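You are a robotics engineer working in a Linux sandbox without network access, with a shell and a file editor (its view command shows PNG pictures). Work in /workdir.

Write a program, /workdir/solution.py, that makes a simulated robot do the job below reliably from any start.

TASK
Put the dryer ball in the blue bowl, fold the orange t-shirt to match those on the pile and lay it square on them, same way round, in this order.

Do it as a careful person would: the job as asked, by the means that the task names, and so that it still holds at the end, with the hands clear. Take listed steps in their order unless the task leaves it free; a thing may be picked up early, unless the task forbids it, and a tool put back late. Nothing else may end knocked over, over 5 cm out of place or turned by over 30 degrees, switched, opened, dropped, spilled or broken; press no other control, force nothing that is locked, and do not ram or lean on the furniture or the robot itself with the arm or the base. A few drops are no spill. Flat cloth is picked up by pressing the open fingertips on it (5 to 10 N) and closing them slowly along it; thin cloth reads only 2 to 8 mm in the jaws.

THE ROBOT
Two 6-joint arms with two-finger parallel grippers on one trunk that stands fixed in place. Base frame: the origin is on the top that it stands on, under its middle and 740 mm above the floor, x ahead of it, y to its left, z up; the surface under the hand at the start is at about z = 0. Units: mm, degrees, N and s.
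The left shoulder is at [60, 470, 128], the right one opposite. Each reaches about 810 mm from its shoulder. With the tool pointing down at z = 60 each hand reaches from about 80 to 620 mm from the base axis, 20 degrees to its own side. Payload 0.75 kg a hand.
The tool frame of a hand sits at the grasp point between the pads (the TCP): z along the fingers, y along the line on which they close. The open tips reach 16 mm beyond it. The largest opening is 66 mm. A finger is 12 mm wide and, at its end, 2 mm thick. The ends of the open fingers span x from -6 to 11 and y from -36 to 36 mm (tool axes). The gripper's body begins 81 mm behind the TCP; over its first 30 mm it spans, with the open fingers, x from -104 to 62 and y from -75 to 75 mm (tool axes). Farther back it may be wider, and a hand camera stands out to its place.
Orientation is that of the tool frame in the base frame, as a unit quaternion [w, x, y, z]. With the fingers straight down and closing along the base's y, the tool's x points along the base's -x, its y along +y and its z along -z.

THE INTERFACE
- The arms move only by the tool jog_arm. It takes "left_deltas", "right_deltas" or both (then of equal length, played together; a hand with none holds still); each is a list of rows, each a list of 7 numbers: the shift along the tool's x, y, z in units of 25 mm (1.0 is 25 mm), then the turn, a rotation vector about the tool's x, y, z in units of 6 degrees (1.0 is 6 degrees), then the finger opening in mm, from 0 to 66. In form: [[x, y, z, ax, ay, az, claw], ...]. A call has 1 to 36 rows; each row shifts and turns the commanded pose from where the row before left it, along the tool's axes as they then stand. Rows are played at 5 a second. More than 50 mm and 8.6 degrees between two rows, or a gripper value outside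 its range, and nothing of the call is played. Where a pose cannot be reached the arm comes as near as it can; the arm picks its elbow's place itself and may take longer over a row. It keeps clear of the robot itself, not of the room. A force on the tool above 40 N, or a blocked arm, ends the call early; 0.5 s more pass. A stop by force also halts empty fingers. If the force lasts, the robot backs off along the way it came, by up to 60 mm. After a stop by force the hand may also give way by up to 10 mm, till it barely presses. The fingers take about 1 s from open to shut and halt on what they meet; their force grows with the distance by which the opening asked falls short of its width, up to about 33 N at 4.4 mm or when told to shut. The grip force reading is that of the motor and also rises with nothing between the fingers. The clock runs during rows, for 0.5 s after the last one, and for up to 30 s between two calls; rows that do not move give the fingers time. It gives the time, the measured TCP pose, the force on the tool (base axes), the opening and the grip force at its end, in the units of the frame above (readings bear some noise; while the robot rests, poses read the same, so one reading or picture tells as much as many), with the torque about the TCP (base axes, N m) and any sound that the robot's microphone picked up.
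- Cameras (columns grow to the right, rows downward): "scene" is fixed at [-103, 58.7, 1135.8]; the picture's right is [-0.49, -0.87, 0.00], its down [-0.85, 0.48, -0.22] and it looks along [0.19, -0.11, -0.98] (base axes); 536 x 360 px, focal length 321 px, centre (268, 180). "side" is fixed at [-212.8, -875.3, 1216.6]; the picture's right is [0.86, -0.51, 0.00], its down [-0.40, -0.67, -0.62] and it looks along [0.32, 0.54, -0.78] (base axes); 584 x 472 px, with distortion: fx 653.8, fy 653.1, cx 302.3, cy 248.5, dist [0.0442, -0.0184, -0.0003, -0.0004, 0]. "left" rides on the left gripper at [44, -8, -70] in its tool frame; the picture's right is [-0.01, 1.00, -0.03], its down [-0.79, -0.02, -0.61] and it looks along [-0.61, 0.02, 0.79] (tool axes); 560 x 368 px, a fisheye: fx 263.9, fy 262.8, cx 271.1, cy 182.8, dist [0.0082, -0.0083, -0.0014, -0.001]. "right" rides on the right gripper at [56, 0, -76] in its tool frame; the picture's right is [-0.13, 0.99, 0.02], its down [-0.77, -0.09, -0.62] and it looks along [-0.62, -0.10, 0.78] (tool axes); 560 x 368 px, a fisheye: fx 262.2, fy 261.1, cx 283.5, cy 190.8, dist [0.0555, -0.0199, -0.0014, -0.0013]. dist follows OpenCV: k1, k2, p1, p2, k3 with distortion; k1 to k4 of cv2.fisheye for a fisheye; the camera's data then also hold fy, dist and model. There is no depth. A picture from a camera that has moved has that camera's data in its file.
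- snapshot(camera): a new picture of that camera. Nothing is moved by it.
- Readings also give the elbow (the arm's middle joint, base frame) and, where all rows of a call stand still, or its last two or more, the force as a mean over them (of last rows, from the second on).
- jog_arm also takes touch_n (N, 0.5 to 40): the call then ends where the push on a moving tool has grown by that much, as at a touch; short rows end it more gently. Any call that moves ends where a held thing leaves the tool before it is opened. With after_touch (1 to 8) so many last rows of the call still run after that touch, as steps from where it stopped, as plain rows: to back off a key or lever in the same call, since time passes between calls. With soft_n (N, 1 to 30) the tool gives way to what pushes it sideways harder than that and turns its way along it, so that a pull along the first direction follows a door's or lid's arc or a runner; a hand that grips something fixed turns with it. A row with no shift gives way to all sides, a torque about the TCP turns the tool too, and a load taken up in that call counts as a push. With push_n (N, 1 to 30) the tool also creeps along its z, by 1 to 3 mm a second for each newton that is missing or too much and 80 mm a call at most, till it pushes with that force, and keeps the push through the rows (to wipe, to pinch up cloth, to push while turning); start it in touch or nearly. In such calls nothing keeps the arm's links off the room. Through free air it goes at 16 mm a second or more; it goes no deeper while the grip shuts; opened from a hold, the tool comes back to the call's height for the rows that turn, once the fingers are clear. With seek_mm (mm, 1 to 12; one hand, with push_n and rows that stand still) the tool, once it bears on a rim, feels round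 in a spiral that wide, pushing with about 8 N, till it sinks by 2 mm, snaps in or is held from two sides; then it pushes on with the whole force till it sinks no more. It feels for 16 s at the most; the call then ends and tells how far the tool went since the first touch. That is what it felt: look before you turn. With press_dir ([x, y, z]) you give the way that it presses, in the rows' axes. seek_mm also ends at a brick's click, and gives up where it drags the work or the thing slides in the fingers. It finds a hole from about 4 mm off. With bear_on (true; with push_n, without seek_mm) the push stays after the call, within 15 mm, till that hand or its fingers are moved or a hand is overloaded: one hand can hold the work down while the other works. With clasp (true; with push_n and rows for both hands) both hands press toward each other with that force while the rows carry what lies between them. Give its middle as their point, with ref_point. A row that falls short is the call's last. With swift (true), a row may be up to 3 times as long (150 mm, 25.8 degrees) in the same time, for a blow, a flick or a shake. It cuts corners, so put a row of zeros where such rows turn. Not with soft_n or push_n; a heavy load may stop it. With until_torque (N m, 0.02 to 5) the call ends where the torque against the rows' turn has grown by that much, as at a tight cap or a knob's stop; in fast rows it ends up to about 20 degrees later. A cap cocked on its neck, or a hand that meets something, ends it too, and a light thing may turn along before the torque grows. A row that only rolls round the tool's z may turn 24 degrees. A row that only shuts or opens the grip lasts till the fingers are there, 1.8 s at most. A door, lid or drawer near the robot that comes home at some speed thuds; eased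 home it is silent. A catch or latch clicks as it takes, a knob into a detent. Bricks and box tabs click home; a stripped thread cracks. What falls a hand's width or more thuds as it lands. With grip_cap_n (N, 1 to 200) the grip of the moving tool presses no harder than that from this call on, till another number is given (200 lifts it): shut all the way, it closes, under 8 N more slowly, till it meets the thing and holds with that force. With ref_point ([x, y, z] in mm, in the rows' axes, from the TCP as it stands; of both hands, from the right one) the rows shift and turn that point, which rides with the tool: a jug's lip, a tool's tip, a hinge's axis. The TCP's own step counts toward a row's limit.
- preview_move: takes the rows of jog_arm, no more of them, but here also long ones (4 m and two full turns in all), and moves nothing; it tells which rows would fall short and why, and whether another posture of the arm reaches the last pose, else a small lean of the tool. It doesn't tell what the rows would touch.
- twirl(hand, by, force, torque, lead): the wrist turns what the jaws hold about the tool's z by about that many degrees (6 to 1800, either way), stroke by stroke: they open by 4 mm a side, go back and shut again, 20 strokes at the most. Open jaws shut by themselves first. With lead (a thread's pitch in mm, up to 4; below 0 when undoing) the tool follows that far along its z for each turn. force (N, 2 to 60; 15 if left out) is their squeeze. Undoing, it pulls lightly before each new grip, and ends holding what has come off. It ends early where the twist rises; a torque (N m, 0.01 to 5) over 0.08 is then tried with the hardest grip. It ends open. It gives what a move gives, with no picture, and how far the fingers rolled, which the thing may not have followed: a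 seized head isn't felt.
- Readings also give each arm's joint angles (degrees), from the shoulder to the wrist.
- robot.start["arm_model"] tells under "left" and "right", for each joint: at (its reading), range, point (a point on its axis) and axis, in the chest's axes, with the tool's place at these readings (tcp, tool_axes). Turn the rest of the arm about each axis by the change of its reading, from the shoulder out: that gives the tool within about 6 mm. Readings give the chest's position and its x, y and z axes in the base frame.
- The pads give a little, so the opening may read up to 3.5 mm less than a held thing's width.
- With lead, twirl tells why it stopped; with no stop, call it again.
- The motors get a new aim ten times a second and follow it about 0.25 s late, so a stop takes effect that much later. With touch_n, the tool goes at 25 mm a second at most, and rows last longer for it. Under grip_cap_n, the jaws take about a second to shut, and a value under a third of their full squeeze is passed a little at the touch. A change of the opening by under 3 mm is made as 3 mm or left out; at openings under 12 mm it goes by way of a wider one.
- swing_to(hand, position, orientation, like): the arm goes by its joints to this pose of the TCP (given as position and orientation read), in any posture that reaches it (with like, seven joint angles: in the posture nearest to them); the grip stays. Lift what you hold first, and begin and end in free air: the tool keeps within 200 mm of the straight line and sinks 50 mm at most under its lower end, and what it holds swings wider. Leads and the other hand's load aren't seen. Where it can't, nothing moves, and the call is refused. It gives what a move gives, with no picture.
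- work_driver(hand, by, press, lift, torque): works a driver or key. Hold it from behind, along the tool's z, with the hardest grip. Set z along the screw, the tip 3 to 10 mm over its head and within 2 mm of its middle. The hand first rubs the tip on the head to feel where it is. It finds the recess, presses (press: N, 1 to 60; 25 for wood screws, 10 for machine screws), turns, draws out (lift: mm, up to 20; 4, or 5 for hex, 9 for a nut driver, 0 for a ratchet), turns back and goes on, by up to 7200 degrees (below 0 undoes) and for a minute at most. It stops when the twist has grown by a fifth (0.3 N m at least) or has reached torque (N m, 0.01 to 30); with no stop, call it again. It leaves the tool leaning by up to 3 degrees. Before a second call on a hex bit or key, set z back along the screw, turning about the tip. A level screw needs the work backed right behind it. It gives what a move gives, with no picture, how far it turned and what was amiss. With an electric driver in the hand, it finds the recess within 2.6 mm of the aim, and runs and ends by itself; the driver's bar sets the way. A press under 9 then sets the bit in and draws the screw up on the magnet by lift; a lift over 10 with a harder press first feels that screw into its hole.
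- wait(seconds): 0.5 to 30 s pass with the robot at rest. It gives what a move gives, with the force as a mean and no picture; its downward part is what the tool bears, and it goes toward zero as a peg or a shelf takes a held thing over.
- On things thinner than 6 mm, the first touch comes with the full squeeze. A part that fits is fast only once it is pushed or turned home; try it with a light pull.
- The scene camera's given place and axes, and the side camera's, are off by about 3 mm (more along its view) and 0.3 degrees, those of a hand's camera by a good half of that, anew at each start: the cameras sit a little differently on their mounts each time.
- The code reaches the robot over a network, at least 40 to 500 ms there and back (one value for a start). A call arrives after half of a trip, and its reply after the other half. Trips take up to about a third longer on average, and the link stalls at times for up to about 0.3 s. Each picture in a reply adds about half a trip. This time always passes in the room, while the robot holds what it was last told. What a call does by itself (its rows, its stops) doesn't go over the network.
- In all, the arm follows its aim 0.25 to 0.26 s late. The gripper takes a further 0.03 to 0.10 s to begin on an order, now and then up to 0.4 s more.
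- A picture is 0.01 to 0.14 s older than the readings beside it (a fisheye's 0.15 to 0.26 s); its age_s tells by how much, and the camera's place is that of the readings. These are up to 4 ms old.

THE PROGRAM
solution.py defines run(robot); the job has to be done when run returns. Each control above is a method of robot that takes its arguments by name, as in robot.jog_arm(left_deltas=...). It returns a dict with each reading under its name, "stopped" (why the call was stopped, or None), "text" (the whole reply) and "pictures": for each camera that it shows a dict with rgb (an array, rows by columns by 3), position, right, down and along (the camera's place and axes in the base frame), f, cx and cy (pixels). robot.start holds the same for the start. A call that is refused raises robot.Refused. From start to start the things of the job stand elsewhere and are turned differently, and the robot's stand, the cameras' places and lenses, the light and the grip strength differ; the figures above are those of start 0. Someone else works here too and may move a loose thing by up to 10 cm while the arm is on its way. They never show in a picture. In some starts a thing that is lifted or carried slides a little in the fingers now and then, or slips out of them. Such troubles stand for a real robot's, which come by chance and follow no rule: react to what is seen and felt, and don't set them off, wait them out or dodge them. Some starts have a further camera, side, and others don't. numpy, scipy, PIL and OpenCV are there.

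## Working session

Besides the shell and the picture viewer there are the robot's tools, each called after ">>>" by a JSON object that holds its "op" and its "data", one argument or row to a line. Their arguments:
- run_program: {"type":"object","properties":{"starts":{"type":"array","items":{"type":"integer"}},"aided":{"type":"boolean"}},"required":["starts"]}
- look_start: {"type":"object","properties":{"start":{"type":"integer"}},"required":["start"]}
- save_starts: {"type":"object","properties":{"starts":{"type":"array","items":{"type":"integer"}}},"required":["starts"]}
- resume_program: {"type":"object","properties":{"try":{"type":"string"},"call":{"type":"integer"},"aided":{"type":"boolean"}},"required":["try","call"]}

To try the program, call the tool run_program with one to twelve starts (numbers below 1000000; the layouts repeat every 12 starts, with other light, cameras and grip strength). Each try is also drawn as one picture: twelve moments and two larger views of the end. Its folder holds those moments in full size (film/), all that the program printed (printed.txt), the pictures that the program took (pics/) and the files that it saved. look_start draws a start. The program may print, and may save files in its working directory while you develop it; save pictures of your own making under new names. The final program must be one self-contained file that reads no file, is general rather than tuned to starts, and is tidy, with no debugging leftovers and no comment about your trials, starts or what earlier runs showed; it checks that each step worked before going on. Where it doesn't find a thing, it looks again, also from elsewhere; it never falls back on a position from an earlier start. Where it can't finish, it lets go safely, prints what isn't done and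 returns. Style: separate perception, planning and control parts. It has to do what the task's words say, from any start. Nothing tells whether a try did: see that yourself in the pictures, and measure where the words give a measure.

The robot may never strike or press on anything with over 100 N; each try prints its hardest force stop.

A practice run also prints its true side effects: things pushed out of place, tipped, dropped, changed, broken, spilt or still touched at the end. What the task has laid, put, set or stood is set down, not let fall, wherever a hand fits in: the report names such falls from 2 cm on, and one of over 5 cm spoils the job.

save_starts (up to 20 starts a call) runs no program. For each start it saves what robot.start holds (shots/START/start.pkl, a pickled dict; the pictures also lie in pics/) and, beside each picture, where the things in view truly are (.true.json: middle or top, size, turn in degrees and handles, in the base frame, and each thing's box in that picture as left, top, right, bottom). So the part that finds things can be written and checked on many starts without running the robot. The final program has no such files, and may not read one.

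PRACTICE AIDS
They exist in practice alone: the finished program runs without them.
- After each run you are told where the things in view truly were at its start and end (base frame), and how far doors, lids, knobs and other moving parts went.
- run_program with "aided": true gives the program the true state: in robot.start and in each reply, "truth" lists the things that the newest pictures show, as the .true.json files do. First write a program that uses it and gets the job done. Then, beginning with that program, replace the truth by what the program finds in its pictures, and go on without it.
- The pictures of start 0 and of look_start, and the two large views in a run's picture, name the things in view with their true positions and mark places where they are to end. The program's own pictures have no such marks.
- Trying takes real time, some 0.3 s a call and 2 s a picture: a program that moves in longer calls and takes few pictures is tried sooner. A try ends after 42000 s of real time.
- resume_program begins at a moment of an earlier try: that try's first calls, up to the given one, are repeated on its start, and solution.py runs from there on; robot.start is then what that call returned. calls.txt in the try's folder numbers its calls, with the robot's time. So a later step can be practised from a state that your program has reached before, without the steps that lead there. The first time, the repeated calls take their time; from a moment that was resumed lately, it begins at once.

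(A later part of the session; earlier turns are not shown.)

```bash
cd /workdir; cat src/3_planning.py
```

```text
# ======================================================================================
# Planning
# ======================================================================================

WIDE_OPEN = 66.0
TRAVEL_HEIGHT = 110.0
SLIDE_RADIUS = 300.0
HEM_LINE = TRUNK_RADIUS + 27
HEM_GRIP, HEM_SHORT = 25.0, 48.0
# How far the hanging parcel swings and turns on to the left when it is carried to the pile.
SWING, TWIST = 18.0, 2.0

Waypoint = namedtuple("Waypoint", "tip turn opening speed", defaults=(None, None, None, 220.0))
# For each hand, the waypoints on which its fingers close along a surface, and those that follow.
Handling = namedtuple("Handling", "grips paths")

# Half of a spread t-shirt's outline, from the middle of its hem to the middle of its neck.
SHIRT_SHAPE = np.array([(0, 0), (0, 168), (70, 168), (265, 160), (268, 195), (352, 225), (405, 140),
                        (420, 60), (408, 0)], float)
# Outer points of the gripper's body, in tool axes from the fingertips.
GRIPPER_BODY = np.array([(-104, 0, -97), (-50, 0, -97), (0, 75, -97), (0, -75, -97), (62, 0, -97)], float)


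def nearest_hand(point):
    return min(HANDS, key=lambda hand: reach(hand, point))


def yaw_closing_along(hand, point, direction, roll=0.0):
    """Of the two yaws that close the fingers along a bearing, the one nearer to a wrist roll."""
    wanted = reach_bearing(hand, point) + roll
    return wanted + wrapped(direction - 90 - wanted, 180)


def clears_trunk(hand, tip, turn, opening):
    """Whether fingertips, gripper and forearm keep clear of the trunk, which thins upward."""
    fingertips = tip + turn.apply([(0, side * opening / 2, 0) for side in (1, -1)])
    forearm = np.linspace(*Posture(hand, tip, turn).pivots[2:4], 12)
    return all(np.linalg.norm(points[:, :2], axis=1).min() > least for points, least in (
        (fingertips, TRUNK_RADIUS + 20), (tip + turn.apply(GRIPPER_BODY), TRUNK_RADIUS), (forearm, 40)))


def standing_turn(hand, spot, closing, least_lean=0, opening=36.0):
    """A turn with both fingertips on the table, closing as nearly along a bearing as reach allows."""
    def awkwardness(option):
        side, skew, lean = option
        return abs(skew) + 0.7 * lean + 0.03 * abs(wrapped(closing + side - reach_bearing(hand, spot)))

    sides = [side for side in (90, -90) if not least_lean or heading(closing + side)[1] * SIDE[hand] < 0]
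    tip = at_height(spot, 0)
    beyond = tip + at_height(12 * heading(reach_bearing(hand, spot)), 0)
    for side, skew, lean in sorted(product(sides, range(-60, 61, 5), range(least_lean, 43, 2)),
                                   key=awkwardness):
        turn = tool(closing + side + skew, lean, closing + side + skew)
        if Posture(hand, beyond, turn).feasible() and clears_trunk(hand, tip, turn, opening):
            return turn
    raise Setback(f"the {hand} hand cannot stand at {np.round(spot[:2])}")


def share_out(things, places):
    """Give one of two things to each hand, so that the arms do not cross."""
    def effort(hands):
        return sum(reach(hand, place) ** 2 for hand, place in zip(hands, places))
    return dict(zip(min((HANDS, HANDS[::-1]), key=effort), things))


def parked(hand):
    tip = SHOULDER[hand] + [280, 30 * SIDE[hand], 70]
    return Waypoint(tip, tool(reach_bearing(hand, tip)))


def viewpoint(hand, point):
    """A high pose from which the hand's camera looks down on a point, clear of the fingers."""
    outward = reach_bearing(hand, point)
    point = point + max(190 - reach(hand, point), 0) * heading(outward)
    yaw = 90 * round((outward + 120 * SIDE[hand]) / 90)
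    turn = tool(yaw, 20, yaw + 180)
    for height in range(470, 290, -20):
        tip = at_height(point + 18 * heading(yaw), height) + turn.apply([-50.0, 0.0, 88.0])
        if Posture(hand, tip, turn).stretch < 580:
            break
    return Waypoint(tip, turn, WIDE_OPEN)


def route(hand, start, goal, height=TRAVEL_HEIGHT):
    """Up, across and down again; in front of the trunk, and without winding the wrist up."""
    first, last = (at_height(end.tip, max(end.tip[2], height)) for end in (start, goal))
    middle = (first + last) / 2
    if first[1] * last[1] < 0:
        middle[0] = max(middle[0], 170)
    roll = np.mean([wrapped(yaw_of(end.turn) - reach_bearing(hand, end.tip)) for end in (start, goal)])
    return [Waypoint(first, speed=goal.speed),
            Waypoint(middle, tool(reach_bearing(hand, middle) + roll), goal.opening, goal.speed),
            goal._replace(tip=last), goal._replace(speed=min(goal.speed, 170))]


class Room:
    """The free room on the table."""

    def __init__(self, edge, bowl, pile):
        self.edge, self.bowl, self.pile = edge, bowl, pile
        self.things = [bowl, pile.grown(PILE_RIM), Round(np.zeros(2), TRUNK_RADIUS), *ARM_FEET]

    def with_pile(self, pile):
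        return Room(self.edge, self.bowl, pile)

    def clearance(self, points, *others):
        """The distance to the nearest thing that stands on the table; negative inside it."""
        return np.min([thing.distance(points) for thing in (*self.things, *others)], axis=0)

    def overhang(self, points):
        return self.edge.to_local(points)[..., 0]

    def free_spot(self, *others):
        """A bare spot that both hands reach."""
        free = np.minimum.reduce([self.clearance(GRID, *others), -self.overhang(GRID) - 20, GRID[..., 0] - 60])
        stretch = np.maximum(*(reach(hand, GRID) for hand in HANDS))
        merit = np.minimum(free, 65) - 0.02 * stretch - 0.4 * np.maximum(stretch - 570, 0)
        return GRID[np.unravel_index(np.argmax(merit), merit.shape)]

    def lane(self, x):
        """The free stretch across the table, as its lowest and highest y, at a distance ahead."""
        ys = np.arange(-300.0, 301.0, 4.0)
        points = level_points(x + np.arange(-50, 51, 25), ys, 0)[..., :2]
        free = ys[largest(self.clearance(points).min(axis=0) > 10)]
        return free[0], free[-1]

    def crowding(self, place):
        """How badly a shirt that is spread along a frame is hemmed in."""
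        half = np.concatenate([np.linspace(a, b, 5) for a, b in zip(SHIRT_SHAPE[1:], SHIRT_SHAPE[2:])])
        shape = place.to_world(np.concatenate([half, half * [1, -1]]))
        return np.sum(np.maximum(24 - self.clearance(shape), 0) ** 2)

    def folding_place(self):
        """Where the spread shirt fits best: a frame from its hem, by the trunk, to its neck."""
        def cost(place):
            return (self.crowding(place) + 3 * (place.angle - self.edge.angle / 2) ** 2
                    + 0.15 * place.origin[1] ** 2 + 0.3 * max(place.point(290, 0)[1], 0) ** 2)

        # Off the middle, a corner of the folded hem lies before the trunk and needs room for a finger.
        places = (Frame((HEM_LINE + 0.7 * max(abs(y - 4) - 14, 0), y), angle)
                  for y in range(-40, 61, 4) for angle in range(-7, 8))
        return min(places, key=cost)

    def slide_for_room(self):
        """How far the pile has to slide aside, so that the shirt can be spread."""
        def cost(distance):
            room = self.with_pile(slid(self.pile, 0, distance))
            if distance and room.pile.distance(ARM_FEET[0].corners()).min() < 20:
                return np.inf
            return room.crowding(room.folding_place()) + 1500 * (distance > 0) + 3 * distance

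        return min(takewhile(lambda distance: cost(distance) < np.inf, range(0, 161, 20)), key=cost)


def ball_turn(hand, ball, shirt, room):
    """A turn for taking the ball that leaves both fingers room beside it."""
    outward = reach_bearing(hand, ball.centre)
    rolls = np.arange(-90, 91, 5)
    fingers = np.array([Frame(ball.centre, outward + roll).to_world(list(product((-15, 15), (-50, 50))))
                        for roll in rolls])
    merits = np.minimum(room.clearance(fingers, shirt).min(axis=1), 20) - 0.05 * np.abs(rolls)
    yaw = outward + rolls[np.argmax(merits)]
    # The hand leans away from the pile and from its own arm's foot where they are near.
    toward_pile = np.sign(heading(yaw) @ (room.pile.frame.origin - ball.centre))
    turn = (swung(np.interp(reach(hand, ball.centre), (120, 200), (-20, 0)), outward)
            * tool(yaw, toward_pile * np.interp(room.pile.distance(ball.centre), (35, 60), (10, 0)), yaw))
    if clears_trunk(hand, at_height(ball.centre - 10 * unit(ball.centre), 0), turn, WIDE_OPEN):
        return turn
    return standing_turn(hand, ball.centre, yaw + 90, opening=WIDE_OPEN)


def face_grip(spot, turn, opening):
    """Both fingers gather the cloth toward a spot."""
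    return [Waypoint(at_height(spot, 0), turn, width) for width in np.linspace(opening, 0, 5)]


def edge_grip(held, outward, span, turn):
    """One finger stays on the cloth; the other comes from beyond its edge and sweeps that up."""
    return [Waypoint(at_height(held[:2] + width / 2 * heading(outward), 0), turn, width)
            for width in np.linspace(min(span, WIDE_OPEN), 0, 5)]


def plough_grip(held, inward, span, yaw, thickness):
    """One finger pins several layers down; the other, kept lower, ploughs their edge up to it."""
    opening = min(np.hypot(span, thickness), WIDE_OPEN)
    least_tilt = np.degrees(np.arcsin(thickness / opening))
    grip = []
    for share in np.linspace(0, 1, 9):
        width, tilt = opening * (1 - share), least_tilt + (23 - least_tilt) * share
        back, up = heading(tilt) * width / 2
        tip = at_height(held + (min(20 * share, 5) - back) * heading(inward), up)
        grip.append(Waypoint(tip, tool(yaw, tilt, inward), width))
    return grip


def side_grips(shirt, frame, thickness):
    """Grips on both sides of the parcel, abreast of a frame, as deep as the hands have room for."""
    along, across = frame.to_local(shirt.outline.points).T
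    grips = {}
    for hand, side in SIDE.items():
        edge = (side * across[np.abs(along) < 8]).max()
        held = np.clip(edge - 36, 46, 51)
        grips[hand] = plough_grip(frame.to_world((0, side * held)), frame.angle - 90 * side,
                                  max(edge + 4 - held, 30), frame.angle, thickness)
    return grips


def taut(grips, frame, pull):
    """How far to the left of a frame each hand must be to pull the cloth between the grips taut."""
    return {hand: frame.to_local(grip[-1].tip)[1] + pull * SIDE[hand] for hand, grip in grips.items()}


def rolled(hand, ahead, roll, lean):
    """A hand that points inward from its side of a bearing, rolled over about its fingers."""
    return tool(ahead - roll * SIDE[hand], lean, ahead - 90 * SIDE[hand])


def fullest_roll(hand, tip, ahead, lean):
    """How far the wrist lets such a hand roll over."""
    rolls = (roll for roll in range(90, 189, 2)
             if 0 < SIDE[hand] * Posture(hand, tip, rolled(hand, ahead, roll, lean)).roll < 164)
    return max(rolls, default=90)


def stretching(shirt, deeper, room):
    """Hold a heap up by its sleeves, then draw it on to the table toward the robot."""
    cuffs = find_sleeves(shirt.outline)
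    centre = np.mean([cuff.origin for cuff in cuffs], axis=0)
    low, high = room.lane(150)
    middle = np.clip((max(low, room.lane(340)[0]) + min(high, room.lane(340)[1])) / 2, -60, 60)
    grips, paths = {}, {}
    for hand, cuff in share_out(cuffs, [cuff.origin for cuff in cuffs]).items():
        spot = cuff.to_world((-28 - deeper, 0))
        yaw = yaw_closing_along(hand, spot, cuff.angle + 90, -50)
        grips[hand] = face_grip(spot, tool(yaw), 50.0)
        wide = middle + (215 - deeper) * SIDE[hand]
        end = np.clip(wide, low + 25, high - 25)
        turn = tool(yaw + np.clip(wrapped(-90 - yaw), -35, 35), 20, -70 * SIDE[hand])
        paths[hand] = [Waypoint(at_height(centre + 1.2 * (spot - centre), 150))]
        paths[hand] += [Waypoint(np.array(tip, float), turn) for tip in (
            (330, wide, 340), (440, wide, 320), (380, wide, 180), (230, (wide + end) / 2, 105),
            (160, end, 65), (150, end, 15))]
    return Handling(grips, paths)


def spreading(shirt, deeper, body, room):
    """Lift the shirt by its hem, let it down beyond the table's edge and draw it in over that."""
    hem, place = (fit_body(shirt.outline) or body).frame, room.folding_place()
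    grips, paths = {}, {}
    for hand in HANDS:
        side = SIDE[hand] * np.sign(hem.across[1])
        corner = Frame(find_corner(shirt, hem, side * hem.across - hem.along).origin, hem.angle)
        held, outward = corner.point(15 + deeper, -(16 + deeper) * side), hem.angle + 145 * side
        yaw = outward + 90 * side
        grips[hand] = edge_grip(held, outward, shirt.extent(held, outward) + 8, tool(yaw, 10, yaw))
    half = np.linalg.norm(grips["left"][-1].tip - grips["right"][-1].tip) / 2
    brink = -room.overhang(place.origin)
    stations = ((brink - 90, 470, 0), (brink + 30, 455, 0), (brink + 30, 250, 0), (brink - 40, 95, 10),
                (80, 55, 20), (16 + deeper, 30, 20), (8 + deeper, 11, 20))
    for hand, grip in grips.items():
        inward = place.angle - 90 * SIDE[hand]
        paths[hand] = [Waypoint(grip[-1].tip + at_height(60 * hem.along, 200))]
        paths[hand] += [Waypoint(place.point(along, half * SIDE[hand], z),
                                 swung(lean, place.angle) * tool(inward, 18, inward))
                        for along, z, lean in stations]
    return Handling(grips, paths)


def flattening(body):
    """Strokes outward along the hem, which take the ridges out of the shirt's back."""
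    frame, strokes = body.frame, {}
    for hand, side in SIDE.items():
        inward = frame.angle - 90 * side
        strokes[hand] = [Waypoint(frame.point(along, side * (body.width / 2 - inset), CLOTH_LEVEL),
                                  swung(10, frame.angle) * tool(inward, 20, inward), 0.0, 40)
                         for along, inset in ((24, 36), (21, 15))]
    return strokes


def laying_back(handling, holds):
    """Retrace a handling from where the hands have got to, unless the cloth is already down."""
    if any(hand not in handling.paths or hold.tip[2] < 50 for hand, hold in holds.items()):
        return {hand: [hold] for hand, hold in holds.items()}
    reached = np.argmin(sum(np.linalg.norm([step.tip - hold.tip for step in handling.paths[hand]], axis=1)
                            for hand, hold in holds.items()))
    paths = {}
    for hand in holds:
        taken = handling.grips[hand][-1]
        paths[hand] = [*handling.paths[hand][reached::-1], taken._replace(tip=taken.tip + 14 * UP, speed=100)]
    return paths


def arch(start, end, rise, first_turn, last_turn):
    """The path on which an edge of cloth is turned over."""
    spin = (last_turn * first_turn.inv()).as_rotvec()
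    path = []
    for angle in range(30, 181, 30):
        cos, sin = heading(angle)
        tip = start + (end - start) * (1 - cos) / 2 + rise * np.linalg.norm(end - start) / 2 * sin * UP
        turn = Rotation.from_rotvec(np.clip((angle - 30) / 130, 0, 1) * spin) * first_turn
        path.append(Waypoint(tip, turn, speed=130))
    return path


def sleeve_fold(shirt, deeper, body, hand, room):
    """Lay a hand's sleeve over the back, and with it the upper part of that side."""
    frame, side = body.frame, SIDE[hand]
    spots = GRID[CELL * ndimage.distance_transform_edt(shirt.mask) >= 22 + deeper]
    along, out = (frame.to_local(spots) * [1, side]).T
    skews, merits = (0, 15, 30, 45), []
    for skew in skews:
        outward = heading(frame.angle + side * (90 - skew))
        fits = (room.overhang(spots + (34 + deeper) * outward) < -16) & np.all(
            [room.clearance(spots + (distance + deeper) * outward) > 19 for distance in (0, 28, 53)], axis=0)
        merits.append(np.where(fits, out - ((along - 335) / 12) ** 2 - 0.3 * skew, -np.inf))
    row, best = np.unravel_index(np.argmax(merits), np.shape(merits))
    held, skew = at_height(spots[best], 4), side * skews[row]
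    outward = frame.angle + 90 * side
    doubled = np.interp(out[best] + shirt.extent(held, outward) - body.width / 2, (35, 65), (1, 0))
    ahead = 12 * doubled + (8 * (1 - doubled) if hand == HANDS[1] else 0)
    end = frame.point(along[best] + ahead, side * (room.pile.width - 2 - 12 * doubled - out[best]), 22)
    first_turn = tool(frame.angle - skew, -6 * doubled, outward - skew)
    last_turn = tool(frame.angle + skew, 25, outward)
    return Handling({hand: edge_grip(held, outward - skew, 36 + deeper, first_turn)},
                    {hand: arch(held, end, 0.85, first_turn, last_turn)})


def corner_fold(shirt, deeper, body, hand, room):
    """Lay over the corner of the hem that a folded sleeve has left outside."""
    frame, side = body.frame, SIDE[hand]
    corner = find_corner(shirt, frame, side * frame.across - 0.35 * frame.along)
    held, outward = corner.point(-26 - deeper, 0), corner.angle - 22 * side
    grip = edge_grip(held, outward, shirt.extent(held, outward) + 13, tool(outward - 90 * side))
    out = room.pile.width - 6 + 3 * side + 0.7 * deeper - body.width / 2
    end = frame.point(18 + 0.7 * deeper, side * out, 17)
    for back in range(0, 70, 5):
        turn = tool(frame.angle - 22 * side, 35, frame.angle + side * (90 + back))
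        if clears_trunk(hand, end - [12, 0, 0], turn, 24):
            break
    return Handling({hand: grip}, {hand: arch(held + 4 * UP, end, 1.15, grip[0].turn, turn)})


def drawing_in(shirt, deeper, body, fits):
    """Lift the strip's hem so high that its collar comes in from beyond the table's edge."""
    strip = box_around(shirt.mask, body.frame.angle)
    frame, grips = strip.frame, {}
    along, across = frame.to_local(shirt.outline.points).T
    for hand, side in SIDE.items():
        out = (side * across[np.abs(along + strip.length / 2 - 30) < 10]).max() - 21
        held = frame.point(along[np.abs(side * across - out) < 7].min() + HEM_GRIP + deeper, side * out)
        for skew in (20, 30, 40):
            outward, yaw = frame.angle + side * (180 - skew), frame.angle + side * (90 - skew)
            grips[hand] = edge_grip(held, outward, shirt.extent(held, outward) + 8, tool(yaw, 14, yaw + 180))
            if fits(hand, grips[hand][0]):
                break
    return Handling(grips, {hand: [Waypoint(grip[-1].tip + at_height(15 * frame.along, 205), speed=130)]
                            for hand, grip in grips.items()})


def half_fold(grips, collar):
    """Lay the lifted hem over to just short of a frame at the collar's end."""
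    paths = {}
    for hand, across in taut(grips, collar, 2).items():
        upright = tool(collar.angle + 80 * SIDE[hand], 14, collar.angle - 90 * SIDE[hand])
        paths[hand] = [Waypoint(collar.point(-HEM_GRIP - HEM_SHORT - back, across, z),
                                swung(lean, collar.angle + 180) * upright, speed=120)
                       for back, z, lean in ((185, 172, 5), (92, 155, 20), (25, 104, 35), (0, 30, 40))]
    return paths


def lifting(shirt, deeper, parcel, hang):
    """Lift the parcel, which lies face down, near its collar end till it stands on its fold."""
    parcel = box_around(shirt.mask, parcel.frame.angle)
    held = parcel.frame.moved(hang - parcel.length / 2)
    grips = side_grips(shirt, held, 9 + deeper / 6)
    return Handling(grips, {
        hand: [Waypoint(held.point(-back * hang, across, up * hang),
                        rolled(hand, held.angle, roll, lean), speed=140)
               for back, up, roll, lean in ((0.2, 0.55, 45, 45), (0.7, 1, 85, 55))]
        for hand, across in taut(grips, held, 20).items()})


def fold_place(pile, parcel):
    """A frame on the pile where the parcel's fold is aimed at."""
    return Frame(pile.frame.origin, pile.frame.angle - TWIST).moved(parcel.length / 2 + 3, 5)


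def laying_on(fold, hand, hang, beyond):
    """The path on which a hanging parcel is let down beyond the place for its fold and drawn back.

    The hands roll right over, which tautens the collar, and come down last, so that it is not tucked under.
    """
    end = fold.point(6 - hang, 0, PILE_TOP + 24)
    lean = np.interp(reach(hand, end), (100, 250), (0, 38))
    last_roll = fullest_roll(hand, end, fold.angle, lean)

    def turn(back):
        roll = np.interp(back, (0.3, 0.9), (min(146, last_roll), last_roll))
        return rolled(hand, fold.angle, roll, 55 + back * (lean - 55))

    path = [Waypoint(fold.point(beyond - 90, -SWING, PILE_TOP + hang + 30), turn(0), speed=100)]
    for back, up in ((0, 1.06), (0.3, 0.76), (0.66, 0.44), (0.88, 0.31)):
        tip = fold.point(beyond - back * hang, -SWING * (1 - back), PILE_TOP + 4 + up * hang)
        path.append(Waypoint(tip, turn(back), speed=110))
    # A stretched arm sags as it draws back.
    above = fold.point(12 - hang, 0, PILE_TOP + np.interp(reach(hand, fold.origin), (400, 700), (50, 63)))
    return path + [Waypoint(above, turn(1), speed=60), Waypoint(end, turn(1), speed=50)]


def stacking(holds, parcel, hang, pile, beyond):
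    """Carry the lifted parcel over to the pile and lay it down face up."""
    fold, paths = fold_place(pile, parcel), {}
    half = np.linalg.norm(holds["left"].tip - holds["right"].tip) / 2
    for hand, hold in holds.items():
        paths[hand] = [hold._replace(tip=at_height(hold.tip, PILE_TOP + hang + 30)),
                       *laying_on(fold.moved(0, half * SIDE[hand]), hand, hang, beyond)]
    return paths


def smoothing(holds):
    """Strokes outward from between where the hands let go, which take the slack out of the collar."""
    left, right = (holds[hand].tip for hand in HANDS)
    frame = Frame((left + right) / 2, bearing(left - right) - 90)
    # The stretched right arm keeps its hold best, so its stroke ends where the cloth is to stay.
    ends = {"left": [(0, 45), (0, 75)], "right": [(0, -47), (3, -68)]}
    return {hand: [Waypoint(frame.point(*end, STACK_LEVEL - 4), hold.turn, 0.0, 40) for end in ends[hand]]
            for hand, hold in holds.items()}


def shifting(parcel, place, z):
    """Strokes on two opposite corners of the parcel, which shift it to a place."""
    strokes, diagonal = {}, parcel.frame.angle + 43
    for hand, side in SIDE.items():
        start, end = (frame.point(58 * side, 54 * side, z - 4) for frame in (parcel.frame, place))
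        turn = tool(yaw_closing_along(hand, start, diagonal, -30), -15 * side, diagonal)
        strokes[hand] = [Waypoint(tip, turn, 0.0, 40) for tip in (start, end + 8 * unit(end - start))]
    return strokes


def slid(pile, first, last):
    """The pile after it has slid from one distance to another along its track.

    The track leads straight to the left of the pile's own place, and in a curve to its right.
    """
    def on_track(distance):
        arm = Frame((-SLIDE_RADIUS, 0), np.degrees(min(distance, 0) / SLIDE_RADIUS))
        return Frame(arm.point(SLIDE_RADIUS, max(distance, 0)), arm.angle)

    start, end = on_track(first), on_track(last)
    return pile._replace(frame=Frame(pile.frame.to_world(start.to_local(end.origin)),
                                     pile.frame.angle + end.angle - start.angle))


def reach_beyond(pile, parcel, hang, reaches):
    """How far beyond its place on the pile the right hand can take the parcel."""
    fold = fold_place(pile, parcel).moved(0, -55)
    return next((beyond for beyond in range(40, -1, -2)
                 if all(reaches(step.tip + [4, 4, 0], step.turn)
                        for step in laying_on(fold, "right", hang, beyond)[:3])), -1)


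def slide_for_reach(pile, distance, parcel, hang, reaches):
    """Where on its track the right hand reaches the pile with ease."""
    for goal in np.arange(distance, -181, -5):
        if reach_beyond(slid(pile, distance, goal), parcel, hang, reaches) >= 36:
            return goal - 13
    raise Setback("the pile is too far from the right hand")


def making_way(parcel, hang, room):
    """A place for the parcel that leaves the hands room on both its sides."""
    left, right = room.clearance([parcel.frame.point(hang - parcel.length / 2, side * parcel.width / 2)
                                  for side in (1, -1)])
    return parcel.frame.moved(0, -np.clip(min(70 - left, (right - left) / 2), 0, 80))


def sliding(pile, first, last):
    """The path on which the left hand's open fingertips slide the pile by its lowest shirt.

    Close to the arm's foot the hand tips outward, and its fingers stand closer to stay level.
    """
    side = np.sign(last - first)
    push = [(third / 3, -2 * third, 12, 50) for third in range(4)]
    for tipping in range(1, 40, 2):
        path = []
        for share, gap, z, speed in ((0, 42, 45, 220), (0, 24, 12, 70), *push, (1, 35, 20, 90)):
            frame = slid(pile, first, first + share * (last - first)).frame
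            ahead = frame.angle + 90 * side
            path.append(Waypoint(frame.point(22, -side * (pile.width / 2 + 9 + gap), z),
                                 swung(-tipping, frame.angle) * tool(ahead, 28, ahead),
                                 min(WIDE_OPEN, 400 / tipping), speed))
        if all(reach("left", Posture("left", step.tip, step.turn).pivots[3]) > 200 for step in path):
            break
    return path
```

```bash
cd /workdir; cat src/5_task.py
```

```text
# ======================================================================================
# The job
# ======================================================================================

LOOKOUTS = [(290, 330), (120, 200), (300, 60), (300, -360), (120, -200), (300, -60)]
BALL_GRIP, FULL_GRIP = 14, 200
BESIDE_BOWL = np.array([85.0, -40.0])
# Measuring raises ValueError where the cloth lacks the edge that a step looks for.
TROUBLES = (Setback, ValueError)


class Job:
    """The steps of the job; each one looks first and checks its result."""

    def __init__(self, robot):
        self.rig = Rig(robot)
        self.arms = self.rig.arms
        self.room = self.shirt = self.body = None
        self.pile_home = self.top_shirt = None
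        self.handling = Handling({}, {})

    def attempt(self, name, step, tries):
        try:
            self.persist(step, tries)
        except TROUBLES as trouble:
            print(f"Not done: {name} ({trouble}).")
            return False
        return True

    def persist(self, step, tries):
        """Try a step till it works. After each setback the hands set down what they hold."""
        for remaining in reversed(range(tries)):
            try:
                return step()
            except TROUBLES:
                self.free_hands()
                if not remaining:
                    raise

    def free_hands(self):
        for _ in range(3):
            holds = {hand: arm.goal for hand, arm in self.arms.items() if arm.holds}
            with_ball = [hand for hand in holds if self.arms[hand].width > 35]
            with suppress(*TROUBLES):
                if with_ball:
                    self.move_ball_to(with_ball[0], self.room.free_spot(Shirt([self.rig.picture("scene")])))
                elif holds:
                    self.lay(laying_back(self.handling, holds))
                return self.rig.park()
            self.rig.swing_aside()

    # ---- looking ---------------------------------------------------------------------

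    def search(self, finder, name, side, colour=None):
        """Find a thing in the scene picture, else from above with the hands.

        They look where its colour was glimpsed, or else all over the table, one side first.
        """
        self.rig.park()
        picture = self.rig.picture("scene")
        found = finder(picture)
        for lookout in sorted(LOOKOUTS, key=lambda spot: -side * spot[1]):
            if found is not None:
                break
            spot = colour and glimpse(picture, colour, PILE_TOP)
            spot = lookout if spot is None else spot
            hand = nearest_hand(spot)
            self.rig.travel({other: viewpoint(hand, spot) if other == hand else parked(other)
                             for other in HANDS})
            picture = self.rig.picture(hand)
            found = finder(picture)
        self.rig.park()
        if found is None:
            raise Setback(f"{name} was not found")
        return found

    def locate_pile(self):
        return self.search(find_pile, "the pile", 1, teal)

    def locate_stacked_shirt(self):
        return box_around(self.look_at_shirt(STACK_LEVEL).mask, self.room.pile.frame.angle)

    def locate_parcel(self):
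        parcel = box_around(self.look_at_shirt(PARCEL_LEVEL).mask, self.body.frame.angle)
        if not (190 < parcel.length < 270 and 150 < parcel.width < 220):
            raise Setback("the folded t-shirt does not have the size of those on the pile")
        return parcel

    def locate_ball(self, expected=None):
        return self.search(lambda picture: find_ball(picture, expected), "the dryer ball", 1)

    def look_at_shirt(self, z=CLOTH_LEVEL):
        """The shirt in the scene picture, filled in by the hand cameras where it is hidden."""
        self.rig.park()
        pictures = [self.rig.picture("scene")]
        shirt = Shirt(pictures, z)
        for lookout in LOOKOUTS:
            if shirt.area > 8000 and (len(shirt.cut_off) < 40 or len(pictures) > 2):
                self.shirt = shirt
                return shirt
            spot = np.median(shirt.cut_off, axis=0) if len(shirt.cut_off) >= 40 else lookout
            hand = nearest_hand(spot)
            self.rig.travel({hand: viewpoint(hand, np.clip(spot, (170, -400), (330, 400)))})
            pictures.append(self.rig.picture(hand, shirt.outline, z, spread=5.0))
            self.rig.park()
            shirt = Shirt(pictures, z)
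        raise Setback("the orange t-shirt was not found")

    def survey(self):
        pile = self.locate_pile()
        bowl = self.search(find_bowl, "the blue bowl", -1, deep_blue)
        self.room = Room(self.search(find_front_edge, "the table's edge", -1), bowl, pile)

    def get_bearings(self):
        self.rig.swing_aside()
        self.survey()
        self.pile_home = self.room.pile.frame
        spot = self.room.free_spot(self.look_at_shirt(), self.locate_ball())
        for hand in HANDS:
            self.rig.feel_table(hand, spot, tool(reach_bearing(hand, spot)))
            self.rig.park()

    # ---- the ball --------------------------------------------------------------------

    def ball_is_home(self):
        return self.search(ball_in_bowl, "the blue bowl", -1, deep_blue)

    def put_ball_in_bowl(self):
        if self.ball_is_home():
            return
        self.survey()
        bowl, shirt = self.room.bowl, self.look_at_shirt()
        hand = nearest_hand(bowl.centre)
        correction = self.sight_bowl(hand, bowl)
        ball = self.locate_ball()
        nearest = nearest_hand(ball.centre)
        if hand != nearest and reach(hand, ball.centre) > 540:
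            spot = self.room.free_spot(shirt)
            self.pick_ball(nearest, ball)
            self.move_ball_to(nearest, spot)
            ball = self.locate_ball(spot)
        self.pick_ball(hand, ball)
        self.carry_ball(hand, bowl.centre + BESIDE_BOWL)
        bowl = find_bowl(self.rig.picture("scene")) or bowl
        self.move_ball_to(hand, bowl.centre + correction)
        if not self.ball_is_home():
            raise Setback("the dryer ball did not end up in the bowl")

    def sight_bowl(self, hand, bowl):
        """How far the hand has to aim off the place where the scene camera shows the bowl."""
        yaw = reach_bearing(hand, bowl.centre)
        above = at_height(bowl.centre - 40 * heading(yaw), 85)
        self.rig.travel({hand: Waypoint(above, tool(yaw), WIDE_OPEN)})
        correction = (find_bowl(self.rig.picture(hand)) or bowl).centre - bowl.centre
        self.rig.park()
        return correction if np.linalg.norm(correction) < 35 else np.zeros(2)

    def pick_ball(self, hand, ball):
        arm = self.arms[hand]
        for _ in range(4):
            turn = ball_turn(hand, ball, self.shirt, self.room)
            self.rig.travel({hand: Waypoint(at_height(ball.centre, 72), turn, WIDE_OPEN)}, 95)
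            ball = find_ball(self.rig.picture(hand), ball.centre)
            if ball is None:
                raise Setback("the dryer ball is no longer where it was")
            if np.linalg.norm(ball.centre - arm.tip[:2]) < 20:
                break
        spot = ball.centre - arm.lag
        self.rig.move({hand: [Waypoint(at_height(spot, 62), speed=50),
                              Waypoint(at_height(spot, ball.radius - 16), speed=70)]})
        self.rig.move({hand: [Waypoint(opening=0.0)] * 2}, grip_cap_n=BALL_GRIP)
        if arm.width < 40:
            raise Setback("the fingers missed the dryer ball")

    def carry_ball(self, hand, spot):
        goal = Waypoint(at_height(spot, 70), tool(reach_bearing(hand, spot)), speed=130)
        self.rig.travel({hand: goal}, 100)
        if self.arms[hand].width < 35:
            raise Setback("the dryer ball slipped out")

    def move_ball_to(self, hand, spot):
        arm = self.arms[hand]
        self.carry_ball(hand, spot)
        self.rig.press({hand: at_height(spot, 13)}, force=8.0)
        if arm.tip[2] > 36:
            raise Setback("the dryer ball met something on its way down")
        self.rig.move({hand: [Waypoint(opening=WIDE_OPEN)] * 2}, grip_cap_n=FULL_GRIP)
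        self.rig.move({hand: [Waypoint(arm.goal.tip + 60 * UP, speed=80)]})

    # ---- handling cloth --------------------------------------------------------------

    def take(self, plan, z=CLOTH_LEVEL, spread=2.5):
        """Look at the shirt, plan a handling and pinch the cloth for it; after a miss, farther in."""
        for effort in range(5):
            shirt = self.look_at_shirt(min(z, PARCEL_LEVEL))
            self.handling = handling = plan(shirt, min(6 * effort, 15))
            self.rig.travel({hand: grip[0]._replace(tip=grip[0].tip + (z + 36) * UP)
                             for hand, grip in handling.grips.items()})
            if has_moved(self.rig.picture("scene"), orange, min(z, PARCEL_LEVEL), shirt.mask):
                self.follow_shirt()
                continue
            for hand in handling.grips:
                self.rig.picture(hand, shirt.outline, z, spread)
            with suppress(Setback):
                self.rig.pinch(handling.grips, 9.0)
                if all(self.arms[hand].holds for hand in handling.grips):
                    return handling
            self.rig.let_go(handling.grips)
        raise Setback("the fingers did not catch the cloth")

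    def follow_shirt(self):
        """The shirt has moved: shift the frame of its body along with it."""
        if self.body:
            before, after = Frame(self.shirt.middle, 0), Frame(self.look_at_shirt().middle, 0)
            self.body = self.body._replace(frame=self.body.frame.carried(before, after))

    def carry(self, paths):
        self.rig.move(paths)
        if not all(self.arms[hand].holds for hand in paths):
            raise Slip("the cloth slipped out of the fingers")
        return {hand: path[-1] for hand, path in paths.items()}

    def lay(self, paths):
        self.rig.move(paths)
        self.rig.let_go(paths)

    def handle(self, plan, *sight):
        self.lay(self.take(plan, *sight).paths)

    # ---- folding ---------------------------------------------------------------------

    def spread_shirt(self):
        """Bring the shirt to lie flat and face down, with its hem toward the robot."""
        self.make_room()
        for _ in range(7):
            shirt = self.look_at_shirt()
            self.body = body = fit_body(shirt.outline)
            if body is None or body.match < 0.6:
                self.handle(lambda *cloth: stretching(*cloth, self.room), 20, 8)
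            elif not lies_spread(shirt, body):
                self.handle(lambda *cloth: spreading(*cloth, self.body, self.room))
            else:
                self.rig.stroke(flattening(body))
                self.body = fit_body(self.look_at_shirt().outline) or body
                return
        raise Setback("the t-shirt could not be spread out")

    def fold_side(self, hand):
        for _ in range(5):
            shirt = self.look_at_shirt()
            if shirt.half_width(self.body.frame, 320, SIDE[hand]) > 135:
                self.handle(lambda *cloth: sleeve_fold(*cloth, self.body, hand, self.room))
            elif flares(shirt, self.body, SIDE[hand]):
                self.handle(lambda *cloth: corner_fold(*cloth, self.body, hand, self.room), 5, 4)
            else:
                return
        raise Setback(f"the t-shirt's {hand} side did not stay folded")

    def fold_sides(self):
        for hand in HANDS:
            self.fold_side(hand)

    def clear_hem(self):
        """Draw the strip ahead till the fingers fit between its hem and the trunk."""
        for _ in range(4):
            shirt = self.look_at_shirt()
            grips = drawing_in(shirt, 0, self.body, self.rig.fits).grips
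            if all(self.rig.fits(hand, grip[0]) for hand, grip in grips.items()):
                return
            strip = box_around(shirt.mask, self.body.frame.angle)
            self.rig.stroke(shifting(strip, strip.frame.moved(12), 2 * CLOTH_LEVEL))
            self.follow_shirt()
        raise Setback("the t-shirt's hem lies too close to the trunk")

    def fold_in_half(self):
        """Lay the hem over toward the collar, which is looked for while the hem is held up."""
        if box_around(self.look_at_shirt().mask, self.body.frame.angle).length > 300:
            self.clear_hem()
            handling = self.take(lambda *cloth: drawing_in(*cloth, self.body, self.rig.fits), 6, 4)
            frame = self.shirt.centre_line(self.body.frame, 30, 330)
            self.carry(handling.paths)
            pictures = [self.rig.picture(camera) for camera in ("scene", *HANDS)]
            self.lay(half_fold(handling.grips, frame.moved(*Shirt(pictures).far_end(frame))))
        self.locate_parcel()

    # ---- the pile --------------------------------------------------------------------

    def track_pile(self):
        """Look how far the pile is from home. Once covered, it has moved as the shirt on top has."""
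        if self.top_shirt is None:
            pile = self.locate_pile()
        else:
            pile, before, self.top_shirt = self.room.pile, self.top_shirt, self.locate_stacked_shirt()
            pile = pile._replace(frame=pile.frame.carried(before.frame, self.top_shirt.frame))
        self.room = self.room.with_pile(pile)
        return self.pile_home.to_local(pile.frame.origin)[1]

    def slide_pile(self, shift, goal):
        first, *rest = sliding(self.room.pile, shift, goal)
        self.rig.travel({"left": first}, 130)
        self.rig.feel_table("left", first.tip, first.turn)
        self.rig.move({"left": [first, *rest]})
        self.rig.travel({"left": parked("left")}, 140)

    def make_room(self):
        self.survey()
        distance = self.room.slide_for_room()
        if distance:
            shift = self.track_pile()
            self.slide_pile(shift, shift + distance)
            self.track_pile()

    def bring_pile_in_reach(self, parcel, hang):
        """Gives how far beyond its place on the pile the hands can then take the parcel."""
        reaches = self.arms["right"].command_for
        for least in (24, 16, 8, 0):
            shift = self.track_pile()
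            beyond = reach_beyond(self.room.pile, parcel, hang, reaches)
            if beyond >= least:
                return min(beyond, 34)
            goal = slide_for_reach(self.room.pile, shift, parcel, hang, reaches)
            parcel = self.locate_parcel()
            place = making_way(parcel, hang, self.room.with_pile(slid(self.room.pile, shift, goal)))
            if np.linalg.norm(place.origin - parcel.frame.origin) > 15:
                self.rig.stroke(shifting(parcel, place, PARCEL_LEVEL))
                self.rig.park()
            self.slide_pile(shift, goal)
        raise Setback("the pile could not be brought within reach")

    def put_pile_back(self):
        for tolerance in (18, 18, 25, 35):
            shift = self.track_pile()
            if abs(shift) < tolerance:
                return
            self.slide_pile(shift, 0)
        raise Setback("the pile did not slide back")

    def lift_parcel(self, parcel, hang, inset):
        """Lift the parcel and give the hands' holds.

        If its lower half stays behind, or the pile is moved meanwhile, lay it back and give None.
        """
        pile = teal(from_above(self.rig.picture("scene"), PILE_TOP)[0])
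        handling = self.take(lambda cloth, deeper: lifting(cloth, deeper + inset, parcel, hang),
                             PARCEL_LEVEL, 4)
        parcel = box_around(self.shirt.mask, parcel.frame.angle)
        holds = self.carry(handling.paths)
        picture = self.rig.picture("scene")
        whole = Shirt([picture], PARCEL_LEVEL).far_end(parcel.frame)[0] < parcel.length / 2 - 12
        if whole and not has_moved(picture, teal, PILE_TOP, pile):
            return holds
        self.lay(laying_back(handling, holds))
        return None

    def stack(self):
        for inset in (0, 8, 16):
            parcel = self.locate_parcel()
            hang = parcel.length - HEM_SHORT - 15 - inset
            beyond = self.bring_pile_in_reach(parcel, hang)
            holds = self.lift_parcel(parcel, hang, inset)
            if holds:
                break
        else:
            raise Setback("the folded t-shirt could not be lifted whole")
        holds = self.carry(stacking(holds, parcel, hang, self.room.pile, beyond))
        with suppress(Setback):
            self.rig.catch_up(self.room.pile.frame.along)
        self.rig.let_go(HANDS)
        with suppress(Setback):
            self.rig.stroke(smoothing(holds))
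        parcel = self.persist(self.locate_stacked_shirt, 2)
        if self.room.pile.distance(parcel.frame.origin) > -30:
            raise Setback("the t-shirt did not stay on the pile")
        self.top_shirt = parcel

    def square_up(self):
        """Shift the folded shirt if it lies off the pile's middle, and check how it lies."""
        pile = self.room.pile
        for _ in range(3):
            if np.abs(pile.frame.to_local(self.top_shirt.frame.origin)).max() < 16:
                break
            self.rig.stroke(shifting(self.top_shirt, pile.frame, STACK_LEVEL))
            self.top_shirt = self.locate_stacked_shirt()
        if not shows_front(self.shirt, self.top_shirt):
            raise Setback("the folded t-shirt does not lie the same way round as the others")
        if np.abs(pile.frame.turned_in(self.top_shirt.corners() - pile.grown(PILE_RIM).corners())).max() > 25:
            raise Setback("the folded t-shirt's edges do not match the pile's")


def run(robot):
    job = Job(robot)
    steps = [("finding the things on the table", job.get_bearings, 2),
             ("putting the dryer ball in the blue bowl", job.put_ball_in_bowl, 5),
             ("spreading the t-shirt out", job.spread_shirt, 2),
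             ("folding the t-shirt's sides in", job.fold_sides, 3),
             ("folding the t-shirt in half", job.fold_in_half, 3),
             ("laying the t-shirt on the pile", job.stack, 3),
             ("squaring the t-shirt up on the pile", job.square_up, 1)]
    while steps and job.attempt(*steps[0]):
        del steps[0]
    for name, _, _ in steps[1:]:
        print(f"Not done: {name}.")
    if job.pile_home:
        job.attempt("leaving the pile in its place", job.put_pile_back, 2)
```

```bash
cd /workdir; cat src/4_control.py; sed -n 1,27p src/1_geometry.py; sed -n 77,123p src/1_geometry.py
```

```text
# ======================================================================================
# Control
# ======================================================================================

ROWS_PER_SECOND, ROWS_PER_CALL = 5, 36
SHIFT_UNIT, TURN_UNIT = 25.0, 6.0
LONGEST_SHIFT, LONGEST_TURN = 46.0, 8.3
JOINT_FRICTION = 11.0
# The angle by which an arm hangs below its command, about the shoulder.
SAG = 0.85
EASY_POSTURE = [0, 0, 0, 90, 0, 90, 0]


class Slip(Setback):
    """What the fingers held has left them."""


class Arm:
    """What is known of one arm: its last command, its readings and its calibration."""

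    def __init__(self, hand, reply):
        self.hand = hand
        self.calibration = Calibration(hand)
        self.read(reply)
        self.adopt_reading()
        self.opening = min(self.width, WIDE_OPEN)

    def read(self, reply):
        w, x, y, z = reply[self.hand + "_orientation"]
        turn = Rotation.from_quat([x, y, z, w])
        self.reading = np.array(reply[self.hand + "_position"]) + turn.apply(TCP_TO_TIP), turn
        self.force = np.array(reply[self.hand + "_ft_force"], float)
        self.width = float(reply[self.hand + "_grip_width"])

    def adopt_reading(self):
        self.command = self.reading

    @property
    def tip(self):
        return self.calibration.corrected(*self.reading)[0]

    @property
    def goal(self):
        return Waypoint(*self.calibration.corrected(*self.raised(*self.command, -SAG)), self.opening)

    @property
    def holds(self):
        return self.opening < 1 and self.width > 0.7

    @property
    def lag(self):
        """How far sideways the fingertips have come to rest from their goal."""
        return np.clip((self.tip - self.goal.tip)[:2], -6, 6)

    @property
    def stiffness(self):
        """Newtons for each mm by which the fingertips are commanded into the table."""
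        return float(np.clip(1.2 * (510 / reach(self.hand, self.tip)) ** 2.5, 0.5, 4.0))

    def raised(self, tip, turn, angle):
        shoulder, spin = SHOULDER[self.hand], swung(angle, reach_bearing(self.hand, tip))
        return shoulder + spin.apply(tip - shoulder), spin * turn

    def command_for(self, tip, turn):
        """The pose to command for a true one, leaned as the reach demands; None if out of reach."""
        outward = reach_bearing(self.hand, tip)
        for lean in sorted(range(-40, 100, 2), key=abs):
            command = self.raised(*self.calibration.corrected(tip, swung(lean, outward) * turn, -1), SAG)
            if Posture(self.hand, *command).feasible():
                return command
        return None

    def rows_needed(self, command, speed, swift):
        shift = np.linalg.norm(command[0] - self.command[0])
        turn = np.degrees((self.command[1].inv() * command[1]).magnitude())
        fewest = max(shift / LONGEST_SHIFT, turn / LONGEST_TURN) / (2 if swift else 1)
        return int(np.ceil(max(shift * ROWS_PER_SECOND / speed, fewest, 1)))

    def rows_to(self, command, opening, count):
        """Rows that lead evenly to a new command, which then counts as given."""
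        (tip, turn), first_opening = self.command, self.opening
        stride = (command[0] - tip) / count
        spin = (turn.inv() * command[1]).as_rotvec(degrees=True) / count
        step = Rotation.from_rotvec(spin, degrees=True)
        rows = []
        for width in np.linspace(first_opening, opening, count + 1)[1:]:
            shift = turn.inv().apply(stride) + TCP_TO_TIP - step.apply(TCP_TO_TIP)
            rows.append(np.r_[shift / SHIFT_UNIT, spin / TURN_UNIT, width].tolist())
            turn = turn * step
        self.command, self.opening = command, opening
        return rows


class Rig:
    """The robot's two arms and its cameras."""

    def __init__(self, robot):
        self.robot = robot
        self.arms = {hand: Arm(hand, robot.start) for hand in HANDS}

    def picture(self, camera, outline=None, z=CLOTH_LEVEL, spread=2.5):
        """A new picture. A hand camera first calibrates its arm on the shirt's outline, if given."""
        picture = Picture(self.robot.snapshot(camera=camera)["pictures"][camera])
        arm = self.arms.get(camera)
        if arm and outline:
            arm.calibration.observe_outline(*arm.reading, picture.position, shirt_edge_rays(picture),
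                                            outline, z, spread)
        if arm:
            picture.displace(*arm.calibration.error(*arm.reading))
        return picture

    def fits(self, hand, waypoint):
        """Whether a hand clears the trunk there, both truly and as the robot itself reckons."""
        tip, turn, opening, _ = waypoint
        poses = (tip, turn), self.arms[hand].calibration.corrected(tip, turn, -1)
        return all(clears_trunk(hand, *pose, opening) for pose in poses)

    def travel(self, goals, height=TRAVEL_HEIGHT):
        self.move({hand: route(hand, self.arms[hand].goal, goal, height)
                   for hand, goal in goals.items()})

    def park(self):
        goals = {hand: parked(hand) for hand, arm in self.arms.items()
                 if np.linalg.norm(arm.tip - parked(hand).tip) > 30}
        if goals:
            self.travel(goals)

    def swing_aside(self):
        """Park the empty, raised hands by their joints. Unlike rows, this bends a straightened arm."""
        for hand, arm in self.arms.items():
            if arm.holds or arm.tip[2] < TRAVEL_HEIGHT - 15:
                continue
            tip, turn = arm.command_for(*parked(hand)[:2])
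            position, orientation = tip - turn.apply(TCP_TO_TIP), np.roll(turn.as_quat(), 1)
            with suppress(self.robot.Refused):
                reply = self.robot.swing_to(hand=hand, position=position.tolist(),
                                            orientation=orientation.tolist(), like=EASY_POSTURE)
                arm.read(reply)
                arm.command = arm.reading if reply["stopped"] else (tip, turn)

    def move(self, paths, **options):
        """Lead the hands through their waypoints, in step with each other."""
        rows = {hand: [] for hand in paths}
        legs = {hand: self._legs(hand, path) for hand, path in paths.items()}
        for index in range(max(map(len, legs.values()))):
            leg = {hand: own[min(index, len(own) - 1)] for hand, own in legs.items()}
            count = max(self.arms[hand].rows_needed(command, speed, options.get("swift"))
                        for hand, (command, _, speed) in leg.items())
            for hand, (command, opening, _) in leg.items():
                rows[hand] += self.arms[hand].rows_to(command, opening, count)
        self._play(rows, options)

    def _legs(self, hand, path):
        arm = self.arms[hand]
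        last, legs = arm.goal, []
        for waypoint in path:
            last = Waypoint(*(old if new is None else new for old, new in zip(last, waypoint)))
            command = arm.command_for(last.tip, last.turn)
            if command is None:
                raise Setback(f"the {hand} hand cannot reach {np.round(last.tip)}")
            legs.append((command, last.opening, last.speed))
        return legs

    def _play(self, rows, options):
        for first in range(0, max(map(len, rows.values())), ROWS_PER_CALL):
            part = {hand + "_deltas": own[first:first + ROWS_PER_CALL] for hand, own in rows.items()}
            try:
                reply = self.robot.jog_arm(**part, **options)
            except self.robot.Refused as refusal:
                reply = dict(self.robot.wait(seconds=0.5), stopped=str(refusal))
            for arm in self.arms.values():
                arm.read(reply)
            if reply["stopped"] or "out of reach" in reply["text"]:
                for hand in rows:
                    self.arms[hand].adopt_reading()
                reason = reply["stopped"] or "out of reach"
                raise (Slip if "left the tool" in reason else Setback)(f"a move was cut short ({reason})")

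    def catch_up(self, direction):
        """Make up for how far friction has left the hands behind along a direction on the table."""
        way = at_height(direction, 0)
        self.move({hand: [Waypoint(arm.goal.tip + way * (way @ (arm.goal.tip - arm.tip)), speed=40)]
                   for hand, arm in self.arms.items()})

    def press(self, spots, force):
        """Lower the fingertips to spots on a surface, whose height is roughly known, till they bear."""
        paths = {}
        for hand, spot in spots.items():
            arm = self.arms[hand]
            aim = spot[:2] - arm.lag
            paths[hand] = [Waypoint(at_height(aim, arm.goal.tip[2] - 4), speed=60),
                           Waypoint(at_height(aim, spot[2] + 12), speed=120),
                           Waypoint(at_height(aim, spot[2] - force / arm.stiffness), speed=50)]
        for _ in range(12):
            self.move(paths)
            paths = {}
            for hand in spots:
                arm = self.arms[hand]
                lack = force - arm.force[2]
                if not -7 < lack < 2.5:
                    deeper = lack / arm.stiffness + 1.5 * (lack > 0)
                    paths[hand] = [Waypoint(arm.goal.tip - deeper * UP)]
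            if not paths:
                return
        raise Setback("the fingertips did not come to rest on the surface")

    def feel_table(self, hand, spot, turn):
        """Touch the bare table gently, to learn its height for this arm."""
        arm = self.arms[hand]
        self.travel({hand: Waypoint(at_height(spot, 26), turn, 14.0)})
        idle = arm.force[2]
        lowest = turn.apply(list(product((-6, 6), (-9, 9), [0])))[:, 2].min()
        for z in np.arange(14.0 - lowest, -40.0, -min(4.0, 8 / arm.stiffness)):
            self.move({hand: [Waypoint(at_height(spot, z), speed=50)]})
            if arm.force[2] > idle + 6:
                return arm.calibration.observe_height(*arm.reading, -lowest)
        raise Setback("the table was not felt")

    def pinch(self, grips, force):
        """Press the open fingertips on the cloth and close them slowly along it."""
        self.press({hand: grip[0].tip + UP for hand, grip in grips.items()}, force)
        pressed = {hand: self.arms[hand].goal.tip - grip[0].tip for hand, grip in grips.items()}
        for _ in range(5):
            try:
                return self.move({hand: [step._replace(tip=step.tip + pressed[hand])
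                                         for step in grip[1:] + 2 * grip[-1:]
                                         if step.opening <= self.arms[hand].width]
                                  for hand, grip in grips.items()})
            except Slip:
                continue  # A ridge of cloth may pop out while the rest is being gathered.
        raise Setback("the fingers could not be shut on the cloth")

    def stroke(self, strokes, force=7.5):
        """Press the shut fingertips on a surface and draw them along it."""
        height = max(start.tip[2] for start, _ in strokes.values()) + 62
        above = {hand: Waypoint(at_height(start.tip, height), start.turn, 0.0)
                 for hand, (start, _) in strokes.items()}
        if all(np.linalg.norm(goal.tip - self.arms[hand].tip) < 90 for hand, goal in above.items()):
            self.move({hand: [goal._replace(speed=120)] for hand, goal in above.items()})
        else:
            self.travel(above)
        self.press({hand: start.tip for hand, (start, _) in strokes.items()}, force)
        self.move({hand: [end._replace(tip=self.arms[hand].goal.tip + end.tip - start.tip)]
                   for hand, (start, end) in strokes.items()})
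        self.move({hand: [Waypoint(at_height(self.arms[hand].tip, height), speed=120)] for hand in strokes})

    def let_go(self, hands):
        """Open the fingers just enough, so that they do not plough the cloth, and draw them off."""
        self.move({hand: [Waypoint(opening=24.0)] for hand in hands})
        paths = {}
        for hand in hands:
            tip, turn, *_ = self.arms[hand].goal
            eased = tip + JOINT_FRICTION / self.arms[hand].stiffness * UP
            paths[hand] = [Waypoint(eased)] + [Waypoint(eased + rise * UP - 25 * turn.apply(UP), speed=100)
                                               for rise in (15, 35)]
        self.move(paths)


"""Put the dryer ball in the bowl, then spread, fold and stack the orange t-shirt.

Lengths are in mm and angles in degrees. Places are given in the world frame: the base frame
as the scene camera sees it, with the table top at z = 0.
"""
from collections import namedtuple
from contextlib import suppress
from itertools import product, takewhile

import cv2
import numpy as np
from scipy import ndimage
from scipy.spatial import cKDTree
from scipy.spatial.transform import Rotation

# ======================================================================================
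# Geometry
# ======================================================================================

HANDS = ("left", "right")
SIDE = {"left": 1, "right": -1}
SHOULDER = {"left": np.array([60.0, 470.0, 128.0]), "right": np.array([60.0, -470.0, 128.0])}
UPPER_ARM, FOREARM, WRIST_TO_TIP = 305.9, 300.0, 215.7
TCP_TO_TIP = np.array([0.0, 0.0, 16.0])
UP = np.array([0.0, 0.0, 1.0])
TRUNK_RADIUS = 55.0

class Frame:
    """A place and a direction on the table, with coordinates along it and to its left."""

    def __init__(self, origin, angle):
        self.origin = np.array(origin[:2], float)
        self.angle = float(wrapped(angle))
        self.along, self.across = heading(angle), heading(angle + 90)

    def point(self, along, across, z=0.0):
        return at_height(self.origin + along * self.along + across * self.across, z)

    def moved(self, along, across=0.0):
        return Frame(self.point(along, across), self.angle)

    def carried(self, before, after):
        """This frame, carried along by a thing that has moved from one frame to another."""
        return Frame(after.to_world(before.to_local(self.origin)), self.angle + after.angle - before.angle)

    def to_world(self, points):
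        return self.origin + np.asarray(points, float) @ np.array([self.along, self.across])

    def to_local(self, points):
        return self.turned_in(np.asarray(points, float)[..., :2] - self.origin)

    def turned_in(self, vectors):
        return vectors @ np.array([self.along, self.across]).T


class Round(namedtuple("Round", "centre radius")):
    def distance(self, points):
        return np.linalg.norm(np.asarray(points)[..., :2] - self.centre, axis=-1) - self.radius


class Box(namedtuple("Box", "frame length width")):
    def distance(self, points):
        beyond = np.abs(self.frame.to_local(points)) - [self.length / 2, self.width / 2]
        return np.linalg.norm(np.maximum(beyond, 0), axis=-1) + np.minimum(beyond.max(axis=-1), 0)

    def grown(self, margin):
        return Box(self.frame, self.length + 2 * margin, self.width + 2 * margin)

    def corners(self):
        return self.frame.to_world(np.array(list(product((-0.5, 0.5), repeat=2))) * self[1:])


ARM_FEET = [Box(Frame((5, 470 * side), 0), 320, 220) for side in SIDE.values()]
```

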